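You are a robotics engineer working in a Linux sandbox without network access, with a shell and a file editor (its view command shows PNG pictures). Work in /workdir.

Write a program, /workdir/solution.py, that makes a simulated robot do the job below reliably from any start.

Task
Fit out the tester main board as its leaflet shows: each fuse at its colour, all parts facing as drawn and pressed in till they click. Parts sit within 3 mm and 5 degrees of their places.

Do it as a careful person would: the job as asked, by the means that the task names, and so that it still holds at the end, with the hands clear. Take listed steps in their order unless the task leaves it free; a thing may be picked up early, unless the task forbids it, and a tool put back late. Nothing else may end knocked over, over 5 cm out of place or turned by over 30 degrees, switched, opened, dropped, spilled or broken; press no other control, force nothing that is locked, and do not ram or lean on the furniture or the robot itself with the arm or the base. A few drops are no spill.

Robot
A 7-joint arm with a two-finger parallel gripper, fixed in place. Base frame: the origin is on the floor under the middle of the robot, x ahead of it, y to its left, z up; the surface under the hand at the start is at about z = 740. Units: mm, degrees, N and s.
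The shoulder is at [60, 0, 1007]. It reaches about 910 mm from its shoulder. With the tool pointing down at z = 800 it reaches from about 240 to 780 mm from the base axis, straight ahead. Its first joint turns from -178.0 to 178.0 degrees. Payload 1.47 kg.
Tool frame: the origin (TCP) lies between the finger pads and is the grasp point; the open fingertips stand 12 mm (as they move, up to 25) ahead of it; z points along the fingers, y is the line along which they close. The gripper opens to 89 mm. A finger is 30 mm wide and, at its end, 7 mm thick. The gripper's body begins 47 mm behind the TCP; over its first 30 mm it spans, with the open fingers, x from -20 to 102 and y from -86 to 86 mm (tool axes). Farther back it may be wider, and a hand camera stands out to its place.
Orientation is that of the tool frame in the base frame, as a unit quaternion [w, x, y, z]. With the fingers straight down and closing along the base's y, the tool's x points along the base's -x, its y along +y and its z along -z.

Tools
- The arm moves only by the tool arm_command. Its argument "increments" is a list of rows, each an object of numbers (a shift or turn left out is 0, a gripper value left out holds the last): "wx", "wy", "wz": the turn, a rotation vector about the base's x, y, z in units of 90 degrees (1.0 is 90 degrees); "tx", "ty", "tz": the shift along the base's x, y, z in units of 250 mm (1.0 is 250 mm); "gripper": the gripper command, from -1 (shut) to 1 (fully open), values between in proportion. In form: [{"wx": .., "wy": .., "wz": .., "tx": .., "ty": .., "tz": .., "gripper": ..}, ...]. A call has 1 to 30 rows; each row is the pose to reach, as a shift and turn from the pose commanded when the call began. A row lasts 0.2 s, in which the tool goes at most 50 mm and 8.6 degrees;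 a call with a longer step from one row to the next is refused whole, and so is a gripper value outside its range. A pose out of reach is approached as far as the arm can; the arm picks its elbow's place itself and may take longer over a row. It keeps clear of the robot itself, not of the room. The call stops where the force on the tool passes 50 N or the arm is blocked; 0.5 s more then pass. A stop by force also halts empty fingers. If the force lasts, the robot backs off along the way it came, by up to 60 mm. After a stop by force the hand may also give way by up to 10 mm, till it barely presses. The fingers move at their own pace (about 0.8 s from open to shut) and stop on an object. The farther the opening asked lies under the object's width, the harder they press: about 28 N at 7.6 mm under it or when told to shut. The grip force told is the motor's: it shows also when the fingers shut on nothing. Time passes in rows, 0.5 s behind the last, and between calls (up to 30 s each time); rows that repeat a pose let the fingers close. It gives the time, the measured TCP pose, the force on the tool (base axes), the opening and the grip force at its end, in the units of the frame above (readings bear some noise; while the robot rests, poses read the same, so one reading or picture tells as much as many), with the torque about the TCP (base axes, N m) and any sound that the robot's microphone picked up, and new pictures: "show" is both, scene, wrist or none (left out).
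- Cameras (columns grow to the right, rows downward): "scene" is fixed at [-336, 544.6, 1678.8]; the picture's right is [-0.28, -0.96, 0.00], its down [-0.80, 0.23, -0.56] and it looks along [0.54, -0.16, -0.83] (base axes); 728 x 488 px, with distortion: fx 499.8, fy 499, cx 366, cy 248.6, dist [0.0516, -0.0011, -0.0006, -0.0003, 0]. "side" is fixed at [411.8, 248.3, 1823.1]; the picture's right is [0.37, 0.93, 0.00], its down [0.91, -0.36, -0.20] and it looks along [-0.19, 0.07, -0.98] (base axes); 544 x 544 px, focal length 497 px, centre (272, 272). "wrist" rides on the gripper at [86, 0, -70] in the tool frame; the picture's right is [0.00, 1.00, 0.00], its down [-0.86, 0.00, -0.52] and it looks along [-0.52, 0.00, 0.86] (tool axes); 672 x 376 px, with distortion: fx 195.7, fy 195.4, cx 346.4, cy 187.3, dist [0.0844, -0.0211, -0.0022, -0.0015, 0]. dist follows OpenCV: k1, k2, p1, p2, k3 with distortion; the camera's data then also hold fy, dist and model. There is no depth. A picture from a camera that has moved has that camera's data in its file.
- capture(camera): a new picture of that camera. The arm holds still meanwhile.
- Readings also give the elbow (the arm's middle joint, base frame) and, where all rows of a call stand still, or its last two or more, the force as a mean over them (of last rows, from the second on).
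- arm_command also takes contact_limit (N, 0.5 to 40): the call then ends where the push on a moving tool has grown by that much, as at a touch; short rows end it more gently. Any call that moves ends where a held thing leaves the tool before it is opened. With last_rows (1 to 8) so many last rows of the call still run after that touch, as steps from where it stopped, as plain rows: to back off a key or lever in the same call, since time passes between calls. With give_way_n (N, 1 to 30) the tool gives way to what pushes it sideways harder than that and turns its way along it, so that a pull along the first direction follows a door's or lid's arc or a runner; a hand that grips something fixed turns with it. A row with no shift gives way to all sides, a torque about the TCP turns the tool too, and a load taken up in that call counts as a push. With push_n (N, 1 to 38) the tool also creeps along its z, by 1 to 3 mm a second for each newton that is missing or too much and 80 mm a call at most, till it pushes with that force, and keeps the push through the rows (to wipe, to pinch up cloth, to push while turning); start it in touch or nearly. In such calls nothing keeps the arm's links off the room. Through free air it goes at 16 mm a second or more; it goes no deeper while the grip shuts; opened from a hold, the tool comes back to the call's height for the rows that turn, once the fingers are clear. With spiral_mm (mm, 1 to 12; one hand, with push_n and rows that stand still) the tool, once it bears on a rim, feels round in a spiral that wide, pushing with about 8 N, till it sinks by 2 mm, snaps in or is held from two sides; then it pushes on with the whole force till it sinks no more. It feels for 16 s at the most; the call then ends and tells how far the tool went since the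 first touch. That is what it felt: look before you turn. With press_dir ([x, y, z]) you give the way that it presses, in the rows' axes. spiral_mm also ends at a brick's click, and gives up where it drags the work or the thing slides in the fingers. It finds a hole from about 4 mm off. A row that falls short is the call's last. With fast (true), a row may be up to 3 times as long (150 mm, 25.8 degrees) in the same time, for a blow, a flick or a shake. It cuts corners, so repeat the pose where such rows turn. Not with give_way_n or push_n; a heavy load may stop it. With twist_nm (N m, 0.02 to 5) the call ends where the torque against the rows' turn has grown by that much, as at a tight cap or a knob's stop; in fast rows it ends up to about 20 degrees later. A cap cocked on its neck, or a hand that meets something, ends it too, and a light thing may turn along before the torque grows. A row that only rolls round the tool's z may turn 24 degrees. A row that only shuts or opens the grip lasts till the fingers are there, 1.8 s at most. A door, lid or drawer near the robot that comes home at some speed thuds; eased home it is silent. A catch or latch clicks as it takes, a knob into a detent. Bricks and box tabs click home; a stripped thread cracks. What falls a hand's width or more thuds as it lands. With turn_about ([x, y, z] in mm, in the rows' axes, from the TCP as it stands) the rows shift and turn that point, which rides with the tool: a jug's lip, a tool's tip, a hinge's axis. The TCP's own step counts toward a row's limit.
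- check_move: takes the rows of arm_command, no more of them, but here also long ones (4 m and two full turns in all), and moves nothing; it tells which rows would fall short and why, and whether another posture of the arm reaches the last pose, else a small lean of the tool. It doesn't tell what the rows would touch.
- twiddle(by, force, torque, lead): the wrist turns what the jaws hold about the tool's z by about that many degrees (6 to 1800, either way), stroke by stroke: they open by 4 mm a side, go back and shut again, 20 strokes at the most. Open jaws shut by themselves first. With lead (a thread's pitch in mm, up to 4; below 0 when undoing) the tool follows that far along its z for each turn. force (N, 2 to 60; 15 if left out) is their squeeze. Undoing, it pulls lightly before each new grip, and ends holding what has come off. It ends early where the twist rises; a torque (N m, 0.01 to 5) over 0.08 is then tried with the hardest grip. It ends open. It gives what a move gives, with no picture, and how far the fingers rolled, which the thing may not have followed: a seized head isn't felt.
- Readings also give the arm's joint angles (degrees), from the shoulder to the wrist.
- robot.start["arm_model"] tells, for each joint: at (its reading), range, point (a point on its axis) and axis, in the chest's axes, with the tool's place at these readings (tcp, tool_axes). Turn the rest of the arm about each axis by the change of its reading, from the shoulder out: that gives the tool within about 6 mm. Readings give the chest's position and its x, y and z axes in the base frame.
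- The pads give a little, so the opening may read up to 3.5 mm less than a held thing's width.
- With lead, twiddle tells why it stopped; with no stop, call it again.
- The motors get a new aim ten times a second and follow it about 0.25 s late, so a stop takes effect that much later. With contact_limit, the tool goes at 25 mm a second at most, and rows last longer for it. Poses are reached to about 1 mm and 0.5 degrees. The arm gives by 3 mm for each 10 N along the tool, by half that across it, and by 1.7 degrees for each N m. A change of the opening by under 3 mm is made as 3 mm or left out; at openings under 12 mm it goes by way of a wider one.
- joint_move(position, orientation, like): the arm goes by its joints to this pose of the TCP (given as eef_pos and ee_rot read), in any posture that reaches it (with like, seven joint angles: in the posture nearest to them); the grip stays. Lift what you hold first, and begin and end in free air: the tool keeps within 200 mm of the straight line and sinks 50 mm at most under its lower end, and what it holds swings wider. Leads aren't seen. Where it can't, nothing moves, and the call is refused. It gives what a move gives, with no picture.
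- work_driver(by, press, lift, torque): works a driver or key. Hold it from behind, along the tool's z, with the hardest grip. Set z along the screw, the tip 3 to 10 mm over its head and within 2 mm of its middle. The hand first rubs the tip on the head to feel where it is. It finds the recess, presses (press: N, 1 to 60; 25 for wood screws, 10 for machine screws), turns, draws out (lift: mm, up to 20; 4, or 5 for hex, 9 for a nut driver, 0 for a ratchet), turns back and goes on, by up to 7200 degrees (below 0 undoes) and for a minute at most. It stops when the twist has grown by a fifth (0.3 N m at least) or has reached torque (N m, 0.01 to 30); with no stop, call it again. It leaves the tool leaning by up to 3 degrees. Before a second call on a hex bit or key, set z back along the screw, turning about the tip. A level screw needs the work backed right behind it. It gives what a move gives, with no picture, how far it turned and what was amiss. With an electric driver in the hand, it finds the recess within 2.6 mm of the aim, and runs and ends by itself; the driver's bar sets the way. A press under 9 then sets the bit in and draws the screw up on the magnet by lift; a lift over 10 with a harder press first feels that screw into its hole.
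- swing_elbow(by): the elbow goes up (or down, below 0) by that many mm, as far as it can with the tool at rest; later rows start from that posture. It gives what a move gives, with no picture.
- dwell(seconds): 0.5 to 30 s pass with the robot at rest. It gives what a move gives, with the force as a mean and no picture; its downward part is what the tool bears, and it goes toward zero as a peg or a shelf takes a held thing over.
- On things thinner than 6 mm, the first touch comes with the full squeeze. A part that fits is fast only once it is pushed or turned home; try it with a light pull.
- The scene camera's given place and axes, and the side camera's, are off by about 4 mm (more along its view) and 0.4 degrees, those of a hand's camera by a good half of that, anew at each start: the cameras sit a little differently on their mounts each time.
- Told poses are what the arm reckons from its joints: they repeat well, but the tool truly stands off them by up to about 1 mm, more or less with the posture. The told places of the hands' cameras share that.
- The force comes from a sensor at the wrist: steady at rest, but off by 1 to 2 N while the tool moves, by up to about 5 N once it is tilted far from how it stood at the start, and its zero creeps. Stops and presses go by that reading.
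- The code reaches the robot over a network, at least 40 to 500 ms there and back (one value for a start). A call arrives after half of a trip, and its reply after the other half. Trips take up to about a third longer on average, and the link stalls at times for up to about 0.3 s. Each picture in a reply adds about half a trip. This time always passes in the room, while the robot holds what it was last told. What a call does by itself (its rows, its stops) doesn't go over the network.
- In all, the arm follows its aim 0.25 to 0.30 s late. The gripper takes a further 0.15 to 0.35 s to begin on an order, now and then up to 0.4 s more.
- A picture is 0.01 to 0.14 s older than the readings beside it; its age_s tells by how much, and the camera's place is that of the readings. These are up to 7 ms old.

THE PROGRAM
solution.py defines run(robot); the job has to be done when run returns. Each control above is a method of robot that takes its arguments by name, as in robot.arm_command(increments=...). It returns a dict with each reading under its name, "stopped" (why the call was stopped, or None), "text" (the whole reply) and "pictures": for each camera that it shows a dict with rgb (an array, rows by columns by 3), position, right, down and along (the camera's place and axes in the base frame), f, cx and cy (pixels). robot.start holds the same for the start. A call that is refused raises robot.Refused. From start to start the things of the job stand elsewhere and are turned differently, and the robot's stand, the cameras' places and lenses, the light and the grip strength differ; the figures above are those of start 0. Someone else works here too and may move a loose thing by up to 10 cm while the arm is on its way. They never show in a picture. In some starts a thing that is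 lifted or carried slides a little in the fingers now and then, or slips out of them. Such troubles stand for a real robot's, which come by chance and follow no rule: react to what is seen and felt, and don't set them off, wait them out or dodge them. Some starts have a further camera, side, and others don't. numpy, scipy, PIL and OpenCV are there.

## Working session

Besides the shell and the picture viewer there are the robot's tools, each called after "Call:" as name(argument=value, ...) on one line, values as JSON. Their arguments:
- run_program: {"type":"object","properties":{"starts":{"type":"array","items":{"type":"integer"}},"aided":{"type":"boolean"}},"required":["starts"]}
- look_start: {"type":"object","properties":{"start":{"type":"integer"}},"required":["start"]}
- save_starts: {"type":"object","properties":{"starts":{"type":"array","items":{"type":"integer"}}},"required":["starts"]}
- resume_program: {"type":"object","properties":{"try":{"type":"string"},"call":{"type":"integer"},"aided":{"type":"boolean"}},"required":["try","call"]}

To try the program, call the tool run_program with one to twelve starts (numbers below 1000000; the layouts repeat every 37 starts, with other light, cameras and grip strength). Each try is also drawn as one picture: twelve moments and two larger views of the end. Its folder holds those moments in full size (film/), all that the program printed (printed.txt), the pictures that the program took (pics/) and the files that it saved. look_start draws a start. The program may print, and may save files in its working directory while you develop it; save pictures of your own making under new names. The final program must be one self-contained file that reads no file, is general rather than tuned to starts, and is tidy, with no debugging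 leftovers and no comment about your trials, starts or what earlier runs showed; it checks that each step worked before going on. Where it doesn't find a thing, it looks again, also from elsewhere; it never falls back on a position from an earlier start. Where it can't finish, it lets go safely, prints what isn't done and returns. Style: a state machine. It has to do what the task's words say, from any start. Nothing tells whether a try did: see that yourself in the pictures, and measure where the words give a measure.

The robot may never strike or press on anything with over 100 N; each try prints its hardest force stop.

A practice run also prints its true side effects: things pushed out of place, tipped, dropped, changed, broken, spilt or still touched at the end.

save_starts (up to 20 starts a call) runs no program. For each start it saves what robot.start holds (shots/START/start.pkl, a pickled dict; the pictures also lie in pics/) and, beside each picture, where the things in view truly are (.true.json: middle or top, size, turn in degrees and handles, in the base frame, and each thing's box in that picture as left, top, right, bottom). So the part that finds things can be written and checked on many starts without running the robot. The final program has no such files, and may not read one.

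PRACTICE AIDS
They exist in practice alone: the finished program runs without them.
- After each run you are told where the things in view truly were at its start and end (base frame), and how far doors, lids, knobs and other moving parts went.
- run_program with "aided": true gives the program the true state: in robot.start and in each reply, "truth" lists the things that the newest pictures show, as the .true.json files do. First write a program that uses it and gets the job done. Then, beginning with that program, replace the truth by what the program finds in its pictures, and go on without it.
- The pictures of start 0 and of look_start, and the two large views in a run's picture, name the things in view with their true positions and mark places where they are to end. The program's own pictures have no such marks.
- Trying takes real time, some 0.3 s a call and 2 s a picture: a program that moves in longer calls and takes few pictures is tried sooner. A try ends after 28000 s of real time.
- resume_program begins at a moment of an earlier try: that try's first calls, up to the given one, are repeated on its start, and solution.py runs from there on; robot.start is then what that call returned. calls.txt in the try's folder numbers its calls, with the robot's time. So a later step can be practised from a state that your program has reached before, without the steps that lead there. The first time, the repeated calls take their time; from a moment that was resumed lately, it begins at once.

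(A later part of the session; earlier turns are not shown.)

```bash
cd /workdir; cat src/60_job.py
```

```text
# ---------------------------------------------------------------- the job

BOARD_HEIGHT = 754
TABLE_VIEWS = [((side * x, y, 205), 20 * (-1) ** (x // 120), 25)
               for side, y in ((1, -120), (-1, 30)) for x in range(-360, 361, 120)]
BOARD_VIEWS = [((-60, 0, 165), 90, 0), ((-60, -130, 200), 0, 45), ((60, -130, 200), 0, 45),
               ((60, 0, 165), -90, 0), ((0, 40, 170), 0, 0)]


def viewpoint(eye, yaw, lean):
    """The tool's pose that has the camera at `eye`; at yaw 0 that is on the leaflet's side of the hand."""
    R = about(Z, yaw) @ about(X, lean) @ about(Z, -90) @ DOWNWARD
    return pose(R, eye - R @ LENS[:3, 3])


def close_viewpoints(point):
    """Poses of the tool from which the camera sees a point from near by."""
    tools = np.array([viewpoint(point, yaw, lean) for yaw in range(0, 360, 30) for lean in (-10, 15, 40)])
    rays = 140 * unit(np.array([(side, -0.15, 1) for side in (-0.45, 0.45)])) @ LENS[:3, :3].T
    return np.concatenate([tools @ pose(p=-ray) for ray in rays])


def on_board(part):
    return abs(part.middle[0]) < 150 and -92 < part.middle[1] < 120


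def beside(part, others):
    return any(other is not part and norm(other.middle - part.middle) < 75 for other in others)


class Job:
    """The state machine: each state is a method that gives the next state."""
    MOST_TROUBLES, MOST_SURVEYS, MOST_MOVES, MOST_ROCKS = 40, 12, 12, 120

    def __init__(self, robot):
        self.robot, self.arm, self.scene = robot, Arm(robot), Scene()
        self.steps, self.suspects = list(STEPS), []
        self.plan, self.way_back, self.offset = None, None, np.eye(4)
        self.troubles = self.setbacks = self.surveys = self.tries = self.checks = self.rocks = 0
        self.surveyed = self.holding = False

    def run(self):
        state = self.find_board
        while state:
            try:
                state = state()
            except (Trouble, self.robot.Refused) as trouble:
                print(f"{state.__name__}: {trouble}")
                self.troubles, self.setbacks = self.troubles + 1, self.setbacks + 1
                state = self.recover if self.troubles < self.MOST_TROUBLES + 3 else None
        undone = [f"{len(seats)} {kind.name}" for kind in KINDS if (seats := self.scene.free_seats(kind))]
        print("Not fitted: " + ", ".join(undone) if undone else "All parts are fitted.")

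    # ------------------------------------------------------------ looking

    def relief(self):
        return self.arm.relief(self.scene.bodies(*[self.plan.part] if self.holding else []))

    def tour(self, stations, shift=(0, 0, 0)):
        """Views from some stations, or from as near to each as the arm gets."""
        views, relief, changes = [], self.relief(), grid(range(-60, 240, 30), (0, -50, 50, -100, 100))
        self.arm.rise(relief)
        self.arm.grip(89)
        for eye, yaw, lean in stations:
            inward = unit((self.arm.model.shoulder - eye) * (1, 1, 0))
            tools = [viewpoint(np.add(eye, shift) + pull * inward, yaw + spin, lean) for pull, spin in changes]
            if self.arm.aim(tools, relief, abs(changes) @ (1 / 25, 1 / 100 if lean == 25 else 1 / 15)):
                views.append(self.arm.look())
        return views

    def circle(self, point, count=3):
        """Close views of a point from different sides."""
        views, relief, tools = [], self.relief(), close_viewpoints(point)
        self.arm.rise(relief)
        self.arm.grip(89)
        while len(views) < count and len(tools) and self.arm.aim(tools, relief):
            views.append(self.arm.look())
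            tools = tools[unit((tools @ LENS)[:, :3, 3] - point) @ unit(views[-1].eye - point) < 0.8]
        return views

    def find_board(self):
        """Finds the board roughly in the first pictures, else in more that the hand takes all round."""
        views = [View.of(picture, np.eye(4)) for picture in self.robot.start["pictures"].values()]
        start, axis = self.arm.tool, self.arm.model.shoulder * (1, 1, 0)
        for angle in (0, 30, -30, 60, -60, 90, -90):
            if angle:
                goal = pose(about(Z, angle), axis) @ pose(p=-axis) @ start
                self.arm.swing_to(goal, np.add(self.robot.start["joint angles"], angle * np.eye(7)[0]))
                views.append(self.arm.look())
            board = spot_board(views, BOARD_HEIGHT)
            if board is not None:
                self.arm.use_bench(board)
                return self.survey
        print("The board was not found.")

    def settle_frames(self, views):
        """Fixes the colour balance, the camera's seat and the bench frame from the first views."""
        gain = GREY / np.median(np.concatenate([table_colours(view) for view in views]), 0)
        for view in views:
            balance(view, gain)
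        board, mount, agreement = calibrate(views, slide_to_fit(views, BOARD, np.eye(4), 10))
        self.arm.use_bench(self.arm.bench @ board)
        if agreement < 0.6:
            raise Trouble("the board does not show clearly")
        self.arm.gain, self.arm.mount = gain, mount
        for view in views:
            view.camera = inv(board) @ view.camera @ mount

    def survey(self):
        """Looks over the whole bench, each time from other places, and lists the loose things anew."""
        self.surveys += 1
        if self.surveys > self.MOST_SURVEYS:
            return self.finish
        shift = about(Z, 137 * self.surveys) @ (35, 0, -15) * (self.surveys > 1)
        views = self.tour(TABLE_VIEWS + BOARD_VIEWS, shift)
        if self.arm.gain is None:
            self.settle_frames(views)
        self.scene.start_over(views)
        self.surveyed, self.setbacks, self.suspects = True, 0, []
        return self.choose

    def examine(self):
        """Looks closely at a place where things may not be as they were thought to be."""
        point = self.suspects.pop()
        self.scene.revise(self.circle(point), point)
        return self.choose

    # ------------------------------------------------------------ deciding

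    def next_plan(self, due):
        """The first good plan for the parts on the board and those that are due, else the best one."""
        loose = [part for part in self.scene.loose() if part.moves < self.MOST_MOVES
                 and (self.rocks < self.MOST_ROCKS or not self.scene.wedged(part))]
        seats = {part: self.scene.open_seats(part) for part in due}
        planners = [Planner(self.arm, self.scene, part, True) for part in loose if on_board(part)]
        planners += [Planner(self.arm, self.scene, part) for part in loose if seats.get(part) and not on_board(part)]
        best = None
        for planner in planners:
            best = best_plan([best, planner.find_picks().plan(seats.get(planner.part, []))])
            if best and best.score > -1.5:
                return best
        if not best or best.score < -6:
            neighbours = [part for part in loose if part.moves < 2 and beside(part, [each.part for each in planners])]
            plans = [Planner(self.arm, self.scene, part, True).find_picks().shifting(8) for part in neighbours]
            plans += [way(planner) for planner in planners for way in (Planner.fetching, Planner.dragging)]
            best = best_plan([best] + plans)
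        return best

    def choose(self):
        """Picks the next thing to do, going by the leaflet's steps."""
        if self.troubles >= self.MOST_TROUBLES:
            return self.finish
        if self.suspects:
            return self.examine
        lost = any(self.scene.missing(kind) > 0 for step in self.steps for kind in step)
        if lost and not self.surveyed or self.setbacks >= 3:
            return self.survey
        while self.steps and not any(map(self.scene.free_seats, self.steps[0])):
            self.steps.pop(0)
        if not self.steps:
            return self.check
        for part in self.scene.loose():
            seat = self.scene.seat_under(part)
            if seat is not None and not part.pressed:
                self.plan = Plan(part, np.zeros((), GRASP), seat, seat, (None, None))
                return self.press
        self.plan = self.next_plan([part for part in self.scene.loose() if part.kind in self.steps[0]])
        if not self.plan:
            self.tries += 1
            if self.tries < 3:
                return self.survey
            self.steps, self.tries = self.steps[1:], 0
        elif self.plan.part.doubtful:
            self.suspects.append(self.plan.part.middle)
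            self.plan.part.examined = True
        else:
            return self.approach
        return self.choose

    # ------------------------------------------------------------ handling a part

    def approach(self):
        """Goes over the part and makes sure that it still lies there."""
        arm, part, grasp, relief = self.arm, self.plan.part, self.plan.grasp, self.relief()
        part.failed_grasps.append(part.pose @ grasp["pose"])
        arm.rise(relief)
        arm.grip(grasp["opening"])
        if not arm.travel(arm.over(backed(part.pose @ grasp["pose"]), relief), self.plan.pick_posture, relief):
            self.setbacks += 0.5
            return self.choose
        before = part.pose
        if not self.scene.confirm(part, arm.look()):
            self.suspects.append(part.middle)
            part.failed_grasps.pop()
            self.setbacks += 0.5
            return self.choose
        if norm((part.pose - before)[:3, 3]) > 2.5 or angle_between(part.pose, before) > 6:
            part.failed_grasps.pop()
            return self.choose
        return getattr(self, self.plan.manner)

    def loosen(self):
        """Rocks a wedged fuse on each fingertip in turn; that holds the foam down and walks the fuse out."""
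        arm, part, grasp = self.arm, self.plan.part, self.plan.grasp
        tool = lifted(part.pose @ grasp["pose"], -2.5)
        self.suspects.append(part.middle)
        self.rocks += 1
        if arm.ease_to(lifted(tool, -1.5), 4) > 4.5:
            raise Trouble(f"the fingers met something on their way to the {part.kind.name}")
        for side in (1, -1) * 3:
            arm.grip(0)
            if abs(arm.width - grasp["width"] - 1) > 3:
                raise Trouble(f"the fingers missed the {part.kind.name}")
            self.rocks += 1
            for share in (1 / 3, 2 / 3, 1):
                if arm.line(lifted(rocked(tool, side * share * Planner.ROCK), -3.5), 5):
                    break
            fingers_forced = arm.width > grasp["width"] + 0.9
            arm.grip(grasp["opening"])
            if not fingers_forced:
                break
            arm.line(lifted(tool, 1.5), 5)
            arm.line(lifted(tool, -1.5), 5)
        arm.line(backed(arm.tool), 8)
        part.failed_grasps.clear()
        return self.choose

    def drag(self):
        """Slides a part along under the tips of the shut fingers."""
        arm, plan, part = self.arm, self.plan, self.plan.part
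        self.suspects.append(part.middle)
        part.moves += 1
        if not 1 < arm.ease_to(lifted(part.pose @ plan.grasp["pose"], -5), 3, Z) < 8:
            raise Trouble(f"the fingertips missed the {part.kind.name}")
        held = inv(part.pose) @ arm.tool
        arm.nudge(-1.5 * Z)
        arm.line(plan.goal @ held, 6, contact_limit=9)
        self.scene.put(part, arm.tool @ inv(held))
        self.suspects[-1], self.tries = part.middle, 0
        arm.line(lifted(arm.tool, 30), 8)
        return self.choose

    def pick(self):
        arm, part, grasp = self.arm, self.plan.part, self.plan.grasp
        tool = part.pose @ grasp["pose"]
        if arm.ease_to(tool, 4) > 2.5:
            raise Trouble(f"the fingers met something on their way to the {part.kind.name}")
        arm.grip(0)
        if arm.width < 4:
            raise Trouble(f"the fingers missed the {part.kind.name}")
        grasp["pose"] = inv(part.pose) @ arm.tool
        self.way_back = Plan(part, grasp, part.pose, None, (arm.joints, arm.joints))
        self.holding, self.surveyed, self.tries, part.moves = True, False, 0, part.moves + 1
        arm.load = apply(inv(grasp["pose"]), part.shape.skin(4.5)[0])
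        return self.lift

    def lift(self):
        """Lifts the gripped part; where it catches under something, tries again a little to the side."""
        arm, grasp, planner = self.arm, self.plan.grasp, Planner(self.arm, self.scene, self.plan.part)
        start, height = arm.tool, 1.5
        for shift in [planner.slide_out(), *planner.sidesteps()]:
            if shift.any():
                arm.line(pose(p=(*shift, height)) @ start, 4, contact_limit=6)
            if not arm.line(backed(arm.tool), 6, contact_limit=7):
                break
            height = max(height, (arm.tool - start)[2, 3] - 2.5)
        else:
            raise Trouble(f"the {planner.part.kind.name} did not come up")
        if abs(arm.width - grasp["width"] + 0.3) > 2:
            grasp["width"] = np.nan
            self.plan = planner.holding(self.plan).shifting() or self.way_back
        return self.carry

    def carry(self):
        plan, relief = self.plan, self.relief()
        if self.arm.travel(self.arm.over(backed(plan.goal @ plan.grasp["pose"]), relief), plan.place_posture, relief):
            return self.set_down if np.isnan(plan.grasp["width"]) or plan is self.way_back else self.align
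        if plan is self.way_back:
            raise Trouble(f"there is no way to carry the {plan.part.kind.name}")
        return self.rethink

    def rethink(self):
        """Plans anew for the part in the hand; failing that, it goes back to where it lay."""
        plan, self.tries = self.plan, self.tries + 1
        planner = Planner(self.arm, self.scene, plan.part, True).holding(plan)
        self.plan = self.tries < 4 and planner.plan([] if plan.seat is None else [plan.seat]) or self.way_back
        return self.carry

    def align(self):
        """Sees how the part sits in the fingers and, over a seat, just where the board is."""
        arm, plan, part = self.arm, self.plan, self.plan.part
        view, tool = arm.look(fingers_hidden=False), arm.tool
        bodies = self.scene.bodies(part) + [(finger_shape(round(arm.width)), tool)]
        expected = tool @ inv(plan.grasp["pose"])
        fit = fit_in_hand(part.kind, view, bodies, expected, tool)
        if fit.quality < 0.6 * part.kind.believable:
            if plan.seat is not None:
                raise Trouble(f"the {part.kind.name} does not show in the fingers")
            self.suspects.append(plan.goal[:3, 3])
            return self.set_down
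        grasp = inv(fit.pose) @ tool
        slid = norm((grasp - plan.grasp["pose"])[:3, 3]) > 3 or angle_between(grasp, plan.grasp["pose"]) > 7
        plan.grasp["pose"], arm.load = grasp, apply(inv(grasp), part.shape.skin(4.5)[0])
        if slid:
            return self.rethink
        if plan.seat is None:
            return self.set_down
        patch = view.patch(plan.seat[:3, 3], 100, 1.2).against(bodies + [(part.shape, fit.pose)])
        self.offset = align_edges(BOARD, [patch], np.eye(4), FREE[:2], (2, 2))[0]
        return self.insert

    def insert(self):
        """Lowers the pins into their slots, feeling for them if need be, and pushes till the part clicks."""
        arm, plan, part = self.arm, self.plan, self.plan.part
        home = self.offset @ plan.goal @ plan.grasp["pose"]
        pins, floor = -part.shape.bounds[0, 2], home[2, 3]
        entered = floor + min(pins / 2 + 2, 7)
        if arm.ease_to(lifted(home, pins + 3), 4, Z) > 4:
            raise Trouble(f"something is in the way of the {part.kind.name}")
        arm.nudge((lifted(home, pins + 1.5) - arm.tool)[:3, 3])
        clicks, zero = arm.clicks, arm.force
        arm.push_down(entered, 8, zero)
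        if arm.clicks == clicks and arm.tool[2, 3] > entered:
            arm.feel_in()
        if arm.clicks == clicks and arm.tool[2, 3] < floor + pins - 1.5:
            arm.push_down(floor - 3, 30, zero)
        if arm.clicks > clicks or arm.tool[2, 3] < entered:
            self.release()
            if arm.clicks == clicks:
                return self.press
            part.seat, self.setbacks = plan.seat, 0
            return self.choose
        self.tries += 1
        if self.tries > 2:
            if part.fit.lead < 250:
                part.pose, self.way_back.goal = part.pose @ HALF_TURN, self.way_back.goal @ HALF_TURN
                self.way_back.grasp["pose"] = HALF_TURN @ self.way_back.grasp["pose"]
            raise Trouble(f"the {part.kind.name} does not go in")
        if arm.line(lifted(arm.tool, 30), 12):
            raise Trouble(f"the {part.kind.name} did not come up")
        return self.align

    def press(self):
        """Presses a part that stands in its seat home with the shut fingers."""
        arm, part, seat, relief = self.arm, self.plan.part, self.plan.seat, self.relief()
        part.pressed = True
        arm.rise(relief)
        arm.grip(0)
        top = seat[:3, 3] + (part.shape.bounds[1, 2] + finger_tip(0)) * Z
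        if arm.aim(pose(about(Z, np.arange(0, 360, 90)) @ DOWNWARD, top), relief, (0, 1, 0, 1)):
            goal = pose(arm.tool[:3, :3], top)
            arm.ease_to(lifted(goal, 8), 4)
            arm.nudge(np.zeros(3))
            clicks = arm.clicks
            arm.push_down(top[2] - 3, 32, arm.force)
            if arm.clicks > clicks or abs(arm.tool[2, 3] - top[2]) < 1.6:
                part.seat, part.pose = seat, seat
            arm.line(lifted(arm.tool, 30), 12)
        if part.seat is None:
            self.suspects.append(part.middle)
        return self.choose

    def set_down(self):
        plan = self.plan
        left = self.arm.ease_to(lifted(plan.goal @ plan.grasp["pose"], -4), 3)
        if left > 12 and plan is not self.way_back:
            raise Trouble(f"something is in the way of the {plan.part.kind.name}")
        self.release()
        if np.isnan(plan.grasp["width"]) or plan is self.way_back:
            self.suspects.append(plan.part.middle)
        return self.choose

    def release(self):
        """Lets go of the part at the plan's goal and draws the hand away."""
        arm, plan = self.arm, self.plan
        arm.grip(max(plan.grasp["span"], arm.width) + Planner.RELEASE)
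        self.holding, self.tries, arm.load = False, 0, arm.load[:0]
        self.scene.put(plan.part, plan.goal)
        if arm.line(backed(arm.tool), 8) or arm.rise(self.relief()):
            raise Trouble("stopped while drawing the hand away")

    def recover(self):
        """Takes a held part back to where it lay; otherwise draws the hand away, to look at the place."""
        arm, place = self.arm, self.arm.tool[:3, 3] * (1, 1, 0)
        if self.holding and arm.width > 4:
            self.suspects.append(self.plan.goal[:3, 3])
            if self.plan is not self.way_back:
                self.plan = self.way_back
                return self.carry
            arm.ease_to(lifted(arm.tool, TABLE - arm.tool[2, 3]), 3)
        if self.holding:
            self.scene.drop(self.plan.part)
        self.holding, arm.load = False, arm.load[:0]
        if arm.width > 4:
            arm.grip(arm.width + 6)
        arm.line(backed(arm.tool), 8)
        if not self.surveys or self.arm.gain is None:
            return self.survey
        self.suspects.append(place)
        return self.choose

    # ------------------------------------------------------------ ending

    def check(self):
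        """Looks the board over; parts that do not show in their seats count as loose again."""
        self.checks += 1
        views = self.tour(BOARD_VIEWS)
        wrong = [part for part in self.scene.parts if part.seat is not None and not self.scene.in_seat(part, views)]
        for part in wrong:
            print(f"A {part.kind.name} does not sit right.")
            part.seat, part.pressed = None, False
            self.suspects.append(part.middle)
        self.steps = list(STEPS)
        return self.choose if wrong and self.checks < 3 else self.finish

    def finish(self):
        """Takes the open hand well clear of the board."""
        self.arm.rise(self.relief())
        self.arm.grip(89)
        self.arm.line(lifted(self.arm.tool, max(0, 150 - self.arm.tool[2, 3])))


def run(robot):
    Job(robot).run()
```

```bash
cd /workdir; cat src/10_math.py src/20_shape.py src/22_models.py src/24_relief.py; cut -c1-200 src/15_paint.py | head -20;  cat src/16_paint.py | cut -c1-200
```

```text
"""Fits out the tester main board: load modules, relays, fuses, terminal blocks, controller.

Lengths are in mm, angles in degrees, poses are 4 x 4 matrices. Once the board is found, all is
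reckoned in the bench frame: origin in the middle of the board's top face, x along its rows,
y toward the leaflet, z up. A part's frame has the same axes when the part is seated; its
origin is in the middle of the face that then rests on the socket.
"""
import itertools
from functools import cached_property, lru_cache

import cv2
import numpy as np
from numpy.linalg import inv, norm
from scipy.spatial import ConvexHull
from scipy.spatial.transform import Rotation

X, Y, Z = np.eye(3)


# ---------------------------------------------------------------- geometry

def unit(v):
    return v / (norm(v, axis=-1, keepdims=True) + 1e-12)


def turn(w):
    """Rotation matrices of rotation vectors."""
    w = np.radians(np.asarray(w, float))
    a = norm(w, axis=-1)[..., None, None] + 1e-12
    k = np.cross(np.eye(3), w[..., None, :]) / a
    return np.eye(3) + np.sin(a) * k + (1 - np.cos(a)) * k @ k


def about(axis, angle):
    return turn(np.multiply.outer(angle, axis))


def swing(a, b):
    """The least rotation that takes direction a to direction b."""
    axis = np.cross(a, b)
    return about(unit(axis + 1e-9 * np.cross(a, (0.3, 0.5, 0.8))), np.degrees(np.arctan2(norm(axis), a @ b)))


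def rotvec(R):
    return Rotation.from_matrix(R).as_rotvec(degrees=True)


def angle_between(A, B):
    """Angle between the orientations of poses."""
    trace = (A[..., :3, :3] * B[..., :3, :3]).sum((-1, -2))
    return np.degrees(np.arccos(np.clip((trace - 1) / 2, -1, 1)))


def pose(R=np.eye(3), p=(0, 0, 0)):
    R, p = np.asarray(R, float), np.asarray(p, float)
    T = np.zeros(np.broadcast_shapes(R.shape[:-2], p.shape[:-1]) + (4, 4))
    T[..., :3, :3], T[..., :3, 3], T[..., 3, 3] = R, p, 1
    return T


def apply(T, points):
    return points @ T[..., :3, :3].swapaxes(-1, -2) + T[..., None, :3, 3]


def lifted(T, height):
    return pose(p=np.multiply.outer(height, Z)) @ T


def nudged(T, change, pivot=(0, 0, 0)):
    """Poses shifted by change[:3] and turned by change[3:] about their own point `pivot`."""
    change = np.asarray(change, float)
    R = turn(change[..., 3:]) @ T[..., :3, :3]
    return pose(R, T[..., :3, 3] + change[..., :3] + (T[..., :3, :3] - R) @ pivot)


def grid(*axes):
    return np.stack(np.meshgrid(*axes, indexing="ij"), -1).reshape(-1, len(axes)).astype(float)


# ---------------------------------------------------------------- shapes

def box(paint, x, y, z, sharp=True):
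    """A painted box with the given spans; only a sharp one shows clean edges."""
    return (*sorted(x), *sorted(y), *sorted(z), PAINT[paint], sharp)


def span(middle, size):
    return middle - size / 2, middle + size / 2


def cut(low, high, origin, rays):
    """Where rays enter boxes (infinite where they miss), and the axis of the face they enter by."""
    near, far, face = np.float32(0), np.float32(np.inf), 0
    for axis in range(3):
        rate = 1 / (rays[..., axis] + 1e-9)
        a, b = (low[..., axis] - origin[..., axis]) * rate, (high[..., axis] - origin[..., axis]) * rate
        enter = np.minimum(a, b)
        face = np.where(enter > near, axis, face)
        near, far = np.maximum(near, enter), np.minimum(far, np.maximum(a, b))
    return np.where(near < far, near, np.inf), face


class Shape:
    """A rigid thing made of boxes."""
    DIRECTIONS = unit(np.random.default_rng(0).normal(size=(300, 3)))

    def __init__(self, *boxes):
        boxes = np.array(boxes, float)
        self.low, self.high = boxes[:, 0:6:2], boxes[:, 1:6:2]
        self.paint, self.sharp = boxes[:, 6].astype(int), boxes[:, 7] > 0
        self.corners = self.low[:, None] + grid(*[(0, 1)] * 3) * (self.high - self.low)[:, None]
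        self.bounds = np.array([self.low.min(0), self.high.max(0)])
        self.middle, self.size = self.bounds.mean(0), self.bounds[1] - self.bounds[0]
        self.typical_area = 0.45 * self.size @ np.roll(self.size, 1)
        self.core = self.middle + grid(*[(-1, 0, 1)] * 3) * np.maximum(self.size / 2 - (4, 4, 10), 0)

    def lowest(self, poses):
        return (poses[..., 2, :3] @ self.corners.reshape(-1, 3).T).min(-1) + poses[..., 2, 3]

    @cached_property
    def rests(self):
        """The directions that point down in the ways that the shape can rest on a level top."""
        centre = np.average((self.low + self.high) / 2, 0, (self.high - self.low).prod(1))
        facets = np.unique(ConvexHull(self.corners.reshape(-1, 3) - centre).equations.round(3), axis=0)
        plumb_lines = unit(facets[:, None, :3] + 0.1 * self.DIRECTIONS)
        through = (plumb_lines @ facets[:, :3].T / -facets[:, 3]).argmax(2)
        return unit(facets[(through == np.arange(len(facets))[:, None]).all(1), :3])

    def cast(self, origin, rays):
        """Range, box and face axis of the first hit of each ray."""
        reach, face = cut(self.low, self.high, origin[..., None, :], rays[:, None])
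        each, first = np.arange(len(rays)), reach.argmin(1)
        return reach[each, first], first, face[each, first]

    @lru_cache(None)
    def skin(self, step):
        """Points all over the outside, their normals scaled by their share of area, their paints."""
        rows = []
        for low, high, paint in zip(self.low, self.high, self.paint):
            count = np.maximum(1, np.round((high - low) / step)).astype(int)
            cell = (high - low) / count
            for axis, side in itertools.product(range(3), (0, 1)):
                ticks = [low[a] + (np.arange(count[a]) + 0.5) * cell[a] for a in range(3)]
                ticks[axis] = [(low, high)[side][axis]]
                normal = np.eye(3)[axis] * (2 * side - 1) * cell.prod() / cell[axis]
                rows += [(*point, *normal, paint) for point in grid(*ticks) if norm(normal) > 0.9]
        rows = np.array(rows)
        probe = (rows[:, :3] + 0.01 * unit(rows[:, 3:6]))[:, None]
        rows = rows[~((probe > self.low) & (probe < self.high)).all(2).any(1)]
        return rows[:, :3], rows[:, 3:6], rows[:, 6].astype(int)

    @lru_cache(None)
    def exposure(self, step):
        """For each of DIRECTIONS, which points of the skin the shape itself leaves uncovered."""
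        points, normals, _ = self.skin(step)
        normals = unit(normals)
        return np.array([np.isinf(self.cast(points + 0.01 * normals, direction + normals * np.maximum(
            0, 0.15 - normals @ direction)[:, None])[0]) for direction in self.DIRECTIONS], np.float32)

    @lru_cache(None)
    def wire(self, step):
        """Points along the edges of all boxes, the edges' directions and the boxes' numbers."""
        rows = []
        for i, (low, high) in enumerate(zip(self.low, self.high)):
            for axis in np.flatnonzero(high - low > 2.5):
                ticks = [(a, b) if b - a > 0.3 else (max(a, b, key=abs),) for a, b in zip(low, high)]
                count = int((high - low)[axis] / step) + 2
                ticks[axis] = np.linspace(low[axis], high[axis], count + 1)[1:-1]
                rows += [(*point, *np.eye(3)[axis], i) for point in grid(*ticks)]
        rows = np.array(rows)
        return rows[:, :3], rows[:, 3:6], rows[:, 6].astype(int)


# ---------------------------------------------------------------- the bench and its parts

TABLE, FOAM_TOP = -14.0, 6.0
HALF_TURN, DOWNWARD = pose(about(Z, 180)), np.diag([-1, 1, -1])
COLUMNS = (-108, -52, 4, 60)
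MODULE_ROW, RELAY_ROW, FUSE_ROW, TERMINAL_ROW, LABEL_ROW = 58, 19, -20, -58.2, -36.8
MODULE_SEAT, RELAY_SEAT, FUSE_SEAT, TERMINAL_SEAT = 8.5, 10.75, 14.7, 10.7
CONTROLLER_SEAT = (113, 8.6, 8.6)
FUSE_COLOURS = ("green", "red", "yellow", "orange")


def socket(paint, x, y, size, top, slots):
    """A socket with dark slots, which are given as (x, y, width, depth) from its middle."""
    return [box(paint, span(x, size[0]), span(y, size[1]), (0, top))] + [
        box("black", span(x + dx, width), span(y + dy, depth), (top, top + 0.05), paint == "white")
        for dx, dy, width, depth in slots]


def board_shape():
    boxes = [box("laminate", span(0, 279), span(0, 167.4), (-1.6, 0)),
             box("metal", span(0, 284), span(0, 174), (TABLE, -10), False),
             box("metal", span(0, 322), span(0, 20), (TABLE, -10), False)]
    for x, colour in zip(COLUMNS, FUSE_COLOURS):
        boxes += socket("black", x, MODULE_ROW, (30, 24), MODULE_SEAT, [])
        boxes += socket("white", x, RELAY_ROW, (30.4, 24.4), RELAY_SEAT, [(0, -6, 20, 2), (0, 6, 12, 2)])
        boxes += socket("black", x, FUSE_ROW, (32, 12), FUSE_SEAT, [])
        boxes += socket("green", x, TERMINAL_ROW - 0.8, (33, 12.4), TERMINAL_SEAT - 0.7, [(0, 0, 28, 7)])
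        boxes += [box("white", span(x, 34.8), span(LABEL_ROW, 14.8), (0, 0.05)),
                  box(colour, span(x, 32), span(LABEL_ROW, 12), (0, 0.1), False)]
    x, y, top = CONTROLLER_SEAT
    return Shape(*boxes, *socket("black", x, y + 1.2, (26, 48), top, []))


BOARD = board_shape()
BENCH = Shape(box("table", (-900, 400), (-185, 260), (TABLE - 20, TABLE)))
LEAFLET = Shape(box("anything", span(0, 420), (0, 1), (-5, 297)))
LEAFLET_POSE = pose(about(X, -29.8), (0, 109.5, TABLE + 5))
FOAMS = ((Shape(box("pink", span(0, 116), span(0, 239), (TABLE, FOAM_TOP))), (-255, -23.5, 0)),
         (Shape(box("pink", span(0, 116), span(0, 183), (TABLE, FOAM_TOP))), (255, 4.5, 0)))
POCKETS = (  # in each foam, as (x, y, width, depth)
    np.array([(x, *rest) for x in (-32, 32) for rest in ((101.3, 21, 15), (51.4, 21, 15), (8.5, 25, 2), (-28.6, 25, 2))]
             + [(0, -88.6, 20, 40)]),
    np.array([(x, *rest) for x in (-32, 32) for rest in ((73.3, 22, 18), (23.3, 22, 18), (-24.6, 28, 7), (-71.4, 28, 7))]))
FIXTURES = [(BENCH, np.eye(4)), (BOARD, np.eye(4)), (LEAFLET, LEAFLET_POSE)]
SURROUNDINGS = Shape(box("anything", (-560, 680), (260, 320), (TABLE, 900)),
                     box("anything", (412, 680), (-480, 260), (TABLE, -4)),
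                     box("anything", (440, 680), (-480, 5), (TABLE, 35)),
                     box("anything", (-560, -400), (-135, 12), (TABLE, 0)),
                     box("anything", (-560, -460), (50, 260), (TABLE, 90)),
                     box("anything", (-460, -415), (140, 175), (TABLE, -5)))

MODULE = Shape(
    box("purple", span(0, 32), span(0, 23.7), (2.5, 4.1)),
    box("fins", span(0, 29.9), (-11.4, 2.7), (4.1, 7.3), False),
    *[box("fins", span(4.07 * (i - 3.5), 1.5), (-11.5, 2.8), (4.1, 21)) for i in range(8)],
    box("gaps", span(0, 28), (-11, 2.3), (7.3, 20.5), False),
    *[box("black", span(x, 6.2), span(7.3, 6.2), (4.1, 15), False) for x in (-8, 8)],
    *[box("metal", span(x, 5.4), span(7.3, 5.4), (15, 15.1), False) for x in (-8, 8)],
    *[box("black", span(0, width), span(y, 2.5), (0, 2.5), False) for y, width in ((-8, 21), (8, 13))],
    *[box("gold", span(0, width), span(y, 0.6), (-7, 0), False) for y, width in ((-8, 20), (8, 12))])
RELAY = Shape(
    box("blue", span(0, 27.4), span(0, 21.4), (4, 33.5)),
    box("black", span(0, 27.8), span(0, 21.8), (0, 4)),
    box("lettering", span(0, 21.4), (1.7, 6.8), (33.5, 33.55), False),
    box("lettering", span(0, 21), (-5.2, -1.7), (33.5, 33.55), False),
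    *[box("gold", span(x, 4.8), span(y, 1.2), (-8.1, 0))
      for x, y in ((-6.5, -6), (0, -6), (6.5, -6), (-3.25, 6), (3.25, 6))])
TERMINAL = Shape(
    box("green", span(0, 30.6), span(0, 14.4), (0, 19.6)),
    box("green", span(0, 27.2), span(0, 5), (-8.2, 0)),
    *[box("hole", span(7.6 * (i - 1.5), 4.8), (-7.25, -7.2), (6.7, 13.3)) for i in range(4)],
    *[box("screw", span(7.6 * (i - 1.5), 4), span(0.7, 4), (19.6, 19.65), False) for i in range(4)])
CONTROLLER = Shape(
    box("maroon", span(0, 25.5), span(0, 50.8), (2.5, 4.1)),
    box("metal", span(0, 23.7), (-10.2, 25.3), (4.1, 11.7)),
    box("white", span(0, 20), (-4.3, 19.7), (11.7, 11.75)),
    box("metal", span(0, 8.6), (-26, -18.7), (4.1, 6.9)),
    *[box("black", span(x, 2.5), span(0, 40), (0, 2.5), False) for x in (-9, 9)],
    *[box("gold", span(x, 0.6), span(0, length), (-7, 0), False) for x, length in ((-9, 29), (9, 39))])


BLADE_ENDS = grid((-11, -5, 5, 11), [0], [-12.6])


def fuse_shape(colour):
    return Shape(box(colour, span(0, 29), span(0, 6.5), (0, 18.3)),
                 box(colour, span(0, 29), span(0, 8.6), (18.3, 21.3)),
                 *[box("metal", span(x, 8.2), span(0, 1), (-12.6, 0)) for x in (-8, 8)])


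class Kind:
    """A sort of part: its shape, the poses that it is to end in, the least quality of a true fit."""

    def __init__(self, name, shape, seats, believable, reversible=False):
        self.name, self.shape, self.believable, self.reversible = name, shape, believable, reversible
        self.paint, self.seats = shape.paint[0], [pose(p=seat) for seat in seats]

    def turned(self, A, B):
        """The angle between two poses of such a part."""
        return min(angle_between(A, B), angle_between(A @ HALF_TURN, B) if self.reversible else 180)


STEPS = (
    [Kind("load module", MODULE, [(x, MODULE_ROW, MODULE_SEAT) for x in COLUMNS], 1.45)],
    [Kind("relay", RELAY, [(x, RELAY_ROW, RELAY_SEAT) for x in COLUMNS], 2.2)],
    [Kind(f"{colour} fuse", fuse_shape(colour), [(x, FUSE_ROW, FUSE_SEAT)], 2.0, True)
     for x, colour in zip(COLUMNS, FUSE_COLOURS)],
    [Kind("terminal block", TERMINAL, [(x, TERMINAL_ROW, TERMINAL_SEAT) for x in COLUMNS], 2.2)],
    [Kind("controller", CONTROLLER, [CONTROLLER_SEAT], 1.6)])
KINDS, FUSES = [kind for step in STEPS for kind in step], STEPS[2]


# ---------------------------------------------------------------- free space

class Relief:
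    """Height maps of bodies, one for each of MARGINS by which the bodies are widened."""
    MARGINS, CORNER, SIZE = (1, 3, 6, 14), np.array([-560, -480]), np.array([1240, 800])
    TIGHT, SNUG, ROOMY, WIDE = range(4)

    def __init__(self, bodies):
        self.height = np.full((len(self.MARGINS), *self.SIZE), TABLE, np.float32)
        for shape, T in bodies:
            window, height = self.tile(shape, T.tobytes())
            np.maximum(self.height[window], height, out=self.height[window])

    @classmethod
    @lru_cache(64)
    def tile(cls, shape, packed_pose):
        T = np.frombuffer(packed_pose).reshape(4, 4)
        corners = apply(T, shape.corners)[..., :2] - cls.CORNER
        first, last = (np.clip(ends, 0, cls.SIZE).astype(int) for ends in (corners.min(1) - 2, corners.max(1) + 2))
        start, stop = np.maximum(first.min(0) - 15, 0), np.minimum(last.max(0) + 15, cls.SIZE)
        height = np.full(stop - start, TABLE, np.float32)
        for low, high, a, b in zip(shape.low, shape.high, first, last):
            above = grid(np.arange(a[0], b[0]), np.arange(a[1], b[1]), [1000]) + [*cls.CORNER, 0]
            top = 1000 - cut(low - [0.3, 0.3, 0], high + [0.3, 0.3, 0], apply(inv(T), above), -T[2, :3])[0]
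            window = height[a[0] - start[0]:b[0] - start[0], a[1] - start[1]:b[1] - start[1]]
            np.maximum(window, top.reshape(b - a), out=window)
        discs = [cv2.getStructuringElement(cv2.MORPH_ELLIPSE, (2 * r + 1,) * 2) for r in cls.MARGINS]
        return np.s_[:, start[0]:stop[0], start[1]:stop[1]], np.array([cv2.dilate(height, disc) for disc in discs])

    def gaps(self, poses, points, level):
        """How far above the map each point is when it rides on each pose."""
        points = np.c_[points, np.ones(len(points))].T.astype(np.float32)
        x, y, z = np.moveaxis(poses[..., :3, :], -2, 0).astype(np.float32) @ points
        i, j = (np.clip(v + np.float32(0.5 - corner), 0, size - 1).astype(np.int32)
                for v, corner, size in zip((x, y), self.CORNER, self.SIZE))
        return z - self.height[level].take(i * self.SIZE[1] + j)

    def gap(self, poses, points, level):
        return self.gaps(poses, points, level).min(-1)


@lru_cache(None)
def ground():
    return Relief(FIXTURES)


# ---------------------------------------------------------------- colours

# How each paint looks when the table is mid grey: mixtures of normal distributions, given as
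# weight, then mean and spread of (log brightness, log red/green, log blue/green).
PAINTS = {
    "anything": [(0.49, -0.85, 0.00, 0.00, 0.49, 0.03, 0.03), (0.32, -0.64, 0.16, -0.22, 0.14, 0.03, 0.03),
                 (0.13, -1.97, 0.06, -0.08, 0.34, 0.07, 0.09), (0.06, -1.05, -0.18, -0.13, 0.20, 0.04, 0.04)],
    "table": [(0.77, -0.56, -0.01, -0.01, 0.18, 0.03, 0.03), (0.12, -1.07, 0.00, -0.01, 0.21, 0.04, 0.04),
              (0.02, -0.82, 0.03, -0.04, 0.25, 0.12, 0.10), (0.01, -1.54, 0.03, -0.03, 0.26, 0.09, 0.07),
              (0.08, -1.30, 0.00, 0.00, 0.40, 0.05, 0.06)],
    "white": [(0.93, -0.34, 0.00, 0.00, 0.21, 0.02, 0.03), (0.07, -1.07, -0.02, -0.07, 0.37, 0.07, 0.06)],
    "black": [(0.52, -1.69, 0.01, 0.01, 0.39, 0.05, 0.08), (0.39, -1.94, 0.10, -0.10, 0.41, 0.16, 0.29),
              (0.10, -1.46, -0.18, 0.34, 0.24, 0.08, 0.09)],
    "metal": [(0.81, -0.55, 0.01, -0.01, 0.32, 0.04, 0.05), (0.19, -1.13, 0.12, -0.05, 0.40, 0.22, 0.08)],
    "fins": [(0.85, -0.85, 0.00, 0.03, 0.36, 0.03, 0.04), (0.15, -1.43, 0.07, 0.10, 0.40, 0.09, 0.12)],
    "gaps": [(0.89, -1.12, 0.00, 0.02, 0.39, 0.04, 0.04), (0.11, -1.77, 0.04, 0.02, 0.41, 0.07, 0.10)],
    "gold": [(0.49, -1.09, 0.19, -0.56, 0.46, 0.04, 0.12), (0.29, -1.19, 0.11, -0.25, 0.63, 0.06, 0.15),
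             (0.22, -1.69, 0.28, -0.32, 0.40, 0.13, 0.41)],
PAINT = {name: i for i, name in enumerate(PAINTS)}
GREY, LEVELS = 150, 48


def tones(rgb):
    r, g, b = np.moveaxis(rgb / 255 + 0.06, -1, 0)
    return np.stack([np.log((r + g + b) / 3), np.log(r / g), np.log(b / g)], -1)


@lru_cache(None)
def colour_table():
    """Log likelihood of every quantised colour under every paint."""
    level = ((np.arange(LEVELS) + 0.5) / LEVELS) ** 1.5 * 300
    tone = tones(grid(level, level, level))[:, None]
    table = []
    for mixture in map(np.array, PAINTS.values()):
        weight, mean, spread = mixture[:, 0], mixture[:, 1:4], mixture[:, 4:]
        bells = np.exp(-0.5 * (((tone - mean) / spread) ** 2).sum(-1)) / spread.prod(1)
        table.append(np.log(bells @ weight + 0.3))
    return np.array(table, np.float32).T.copy()


def colour_numbers(rgb):
    level = np.minimum((np.maximum(rgb, 0) / 300) ** (1 / 1.5) * LEVELS, LEVELS - 1).astype(int)
    return level @ [LEVELS ** 2, LEVELS, 1]
```

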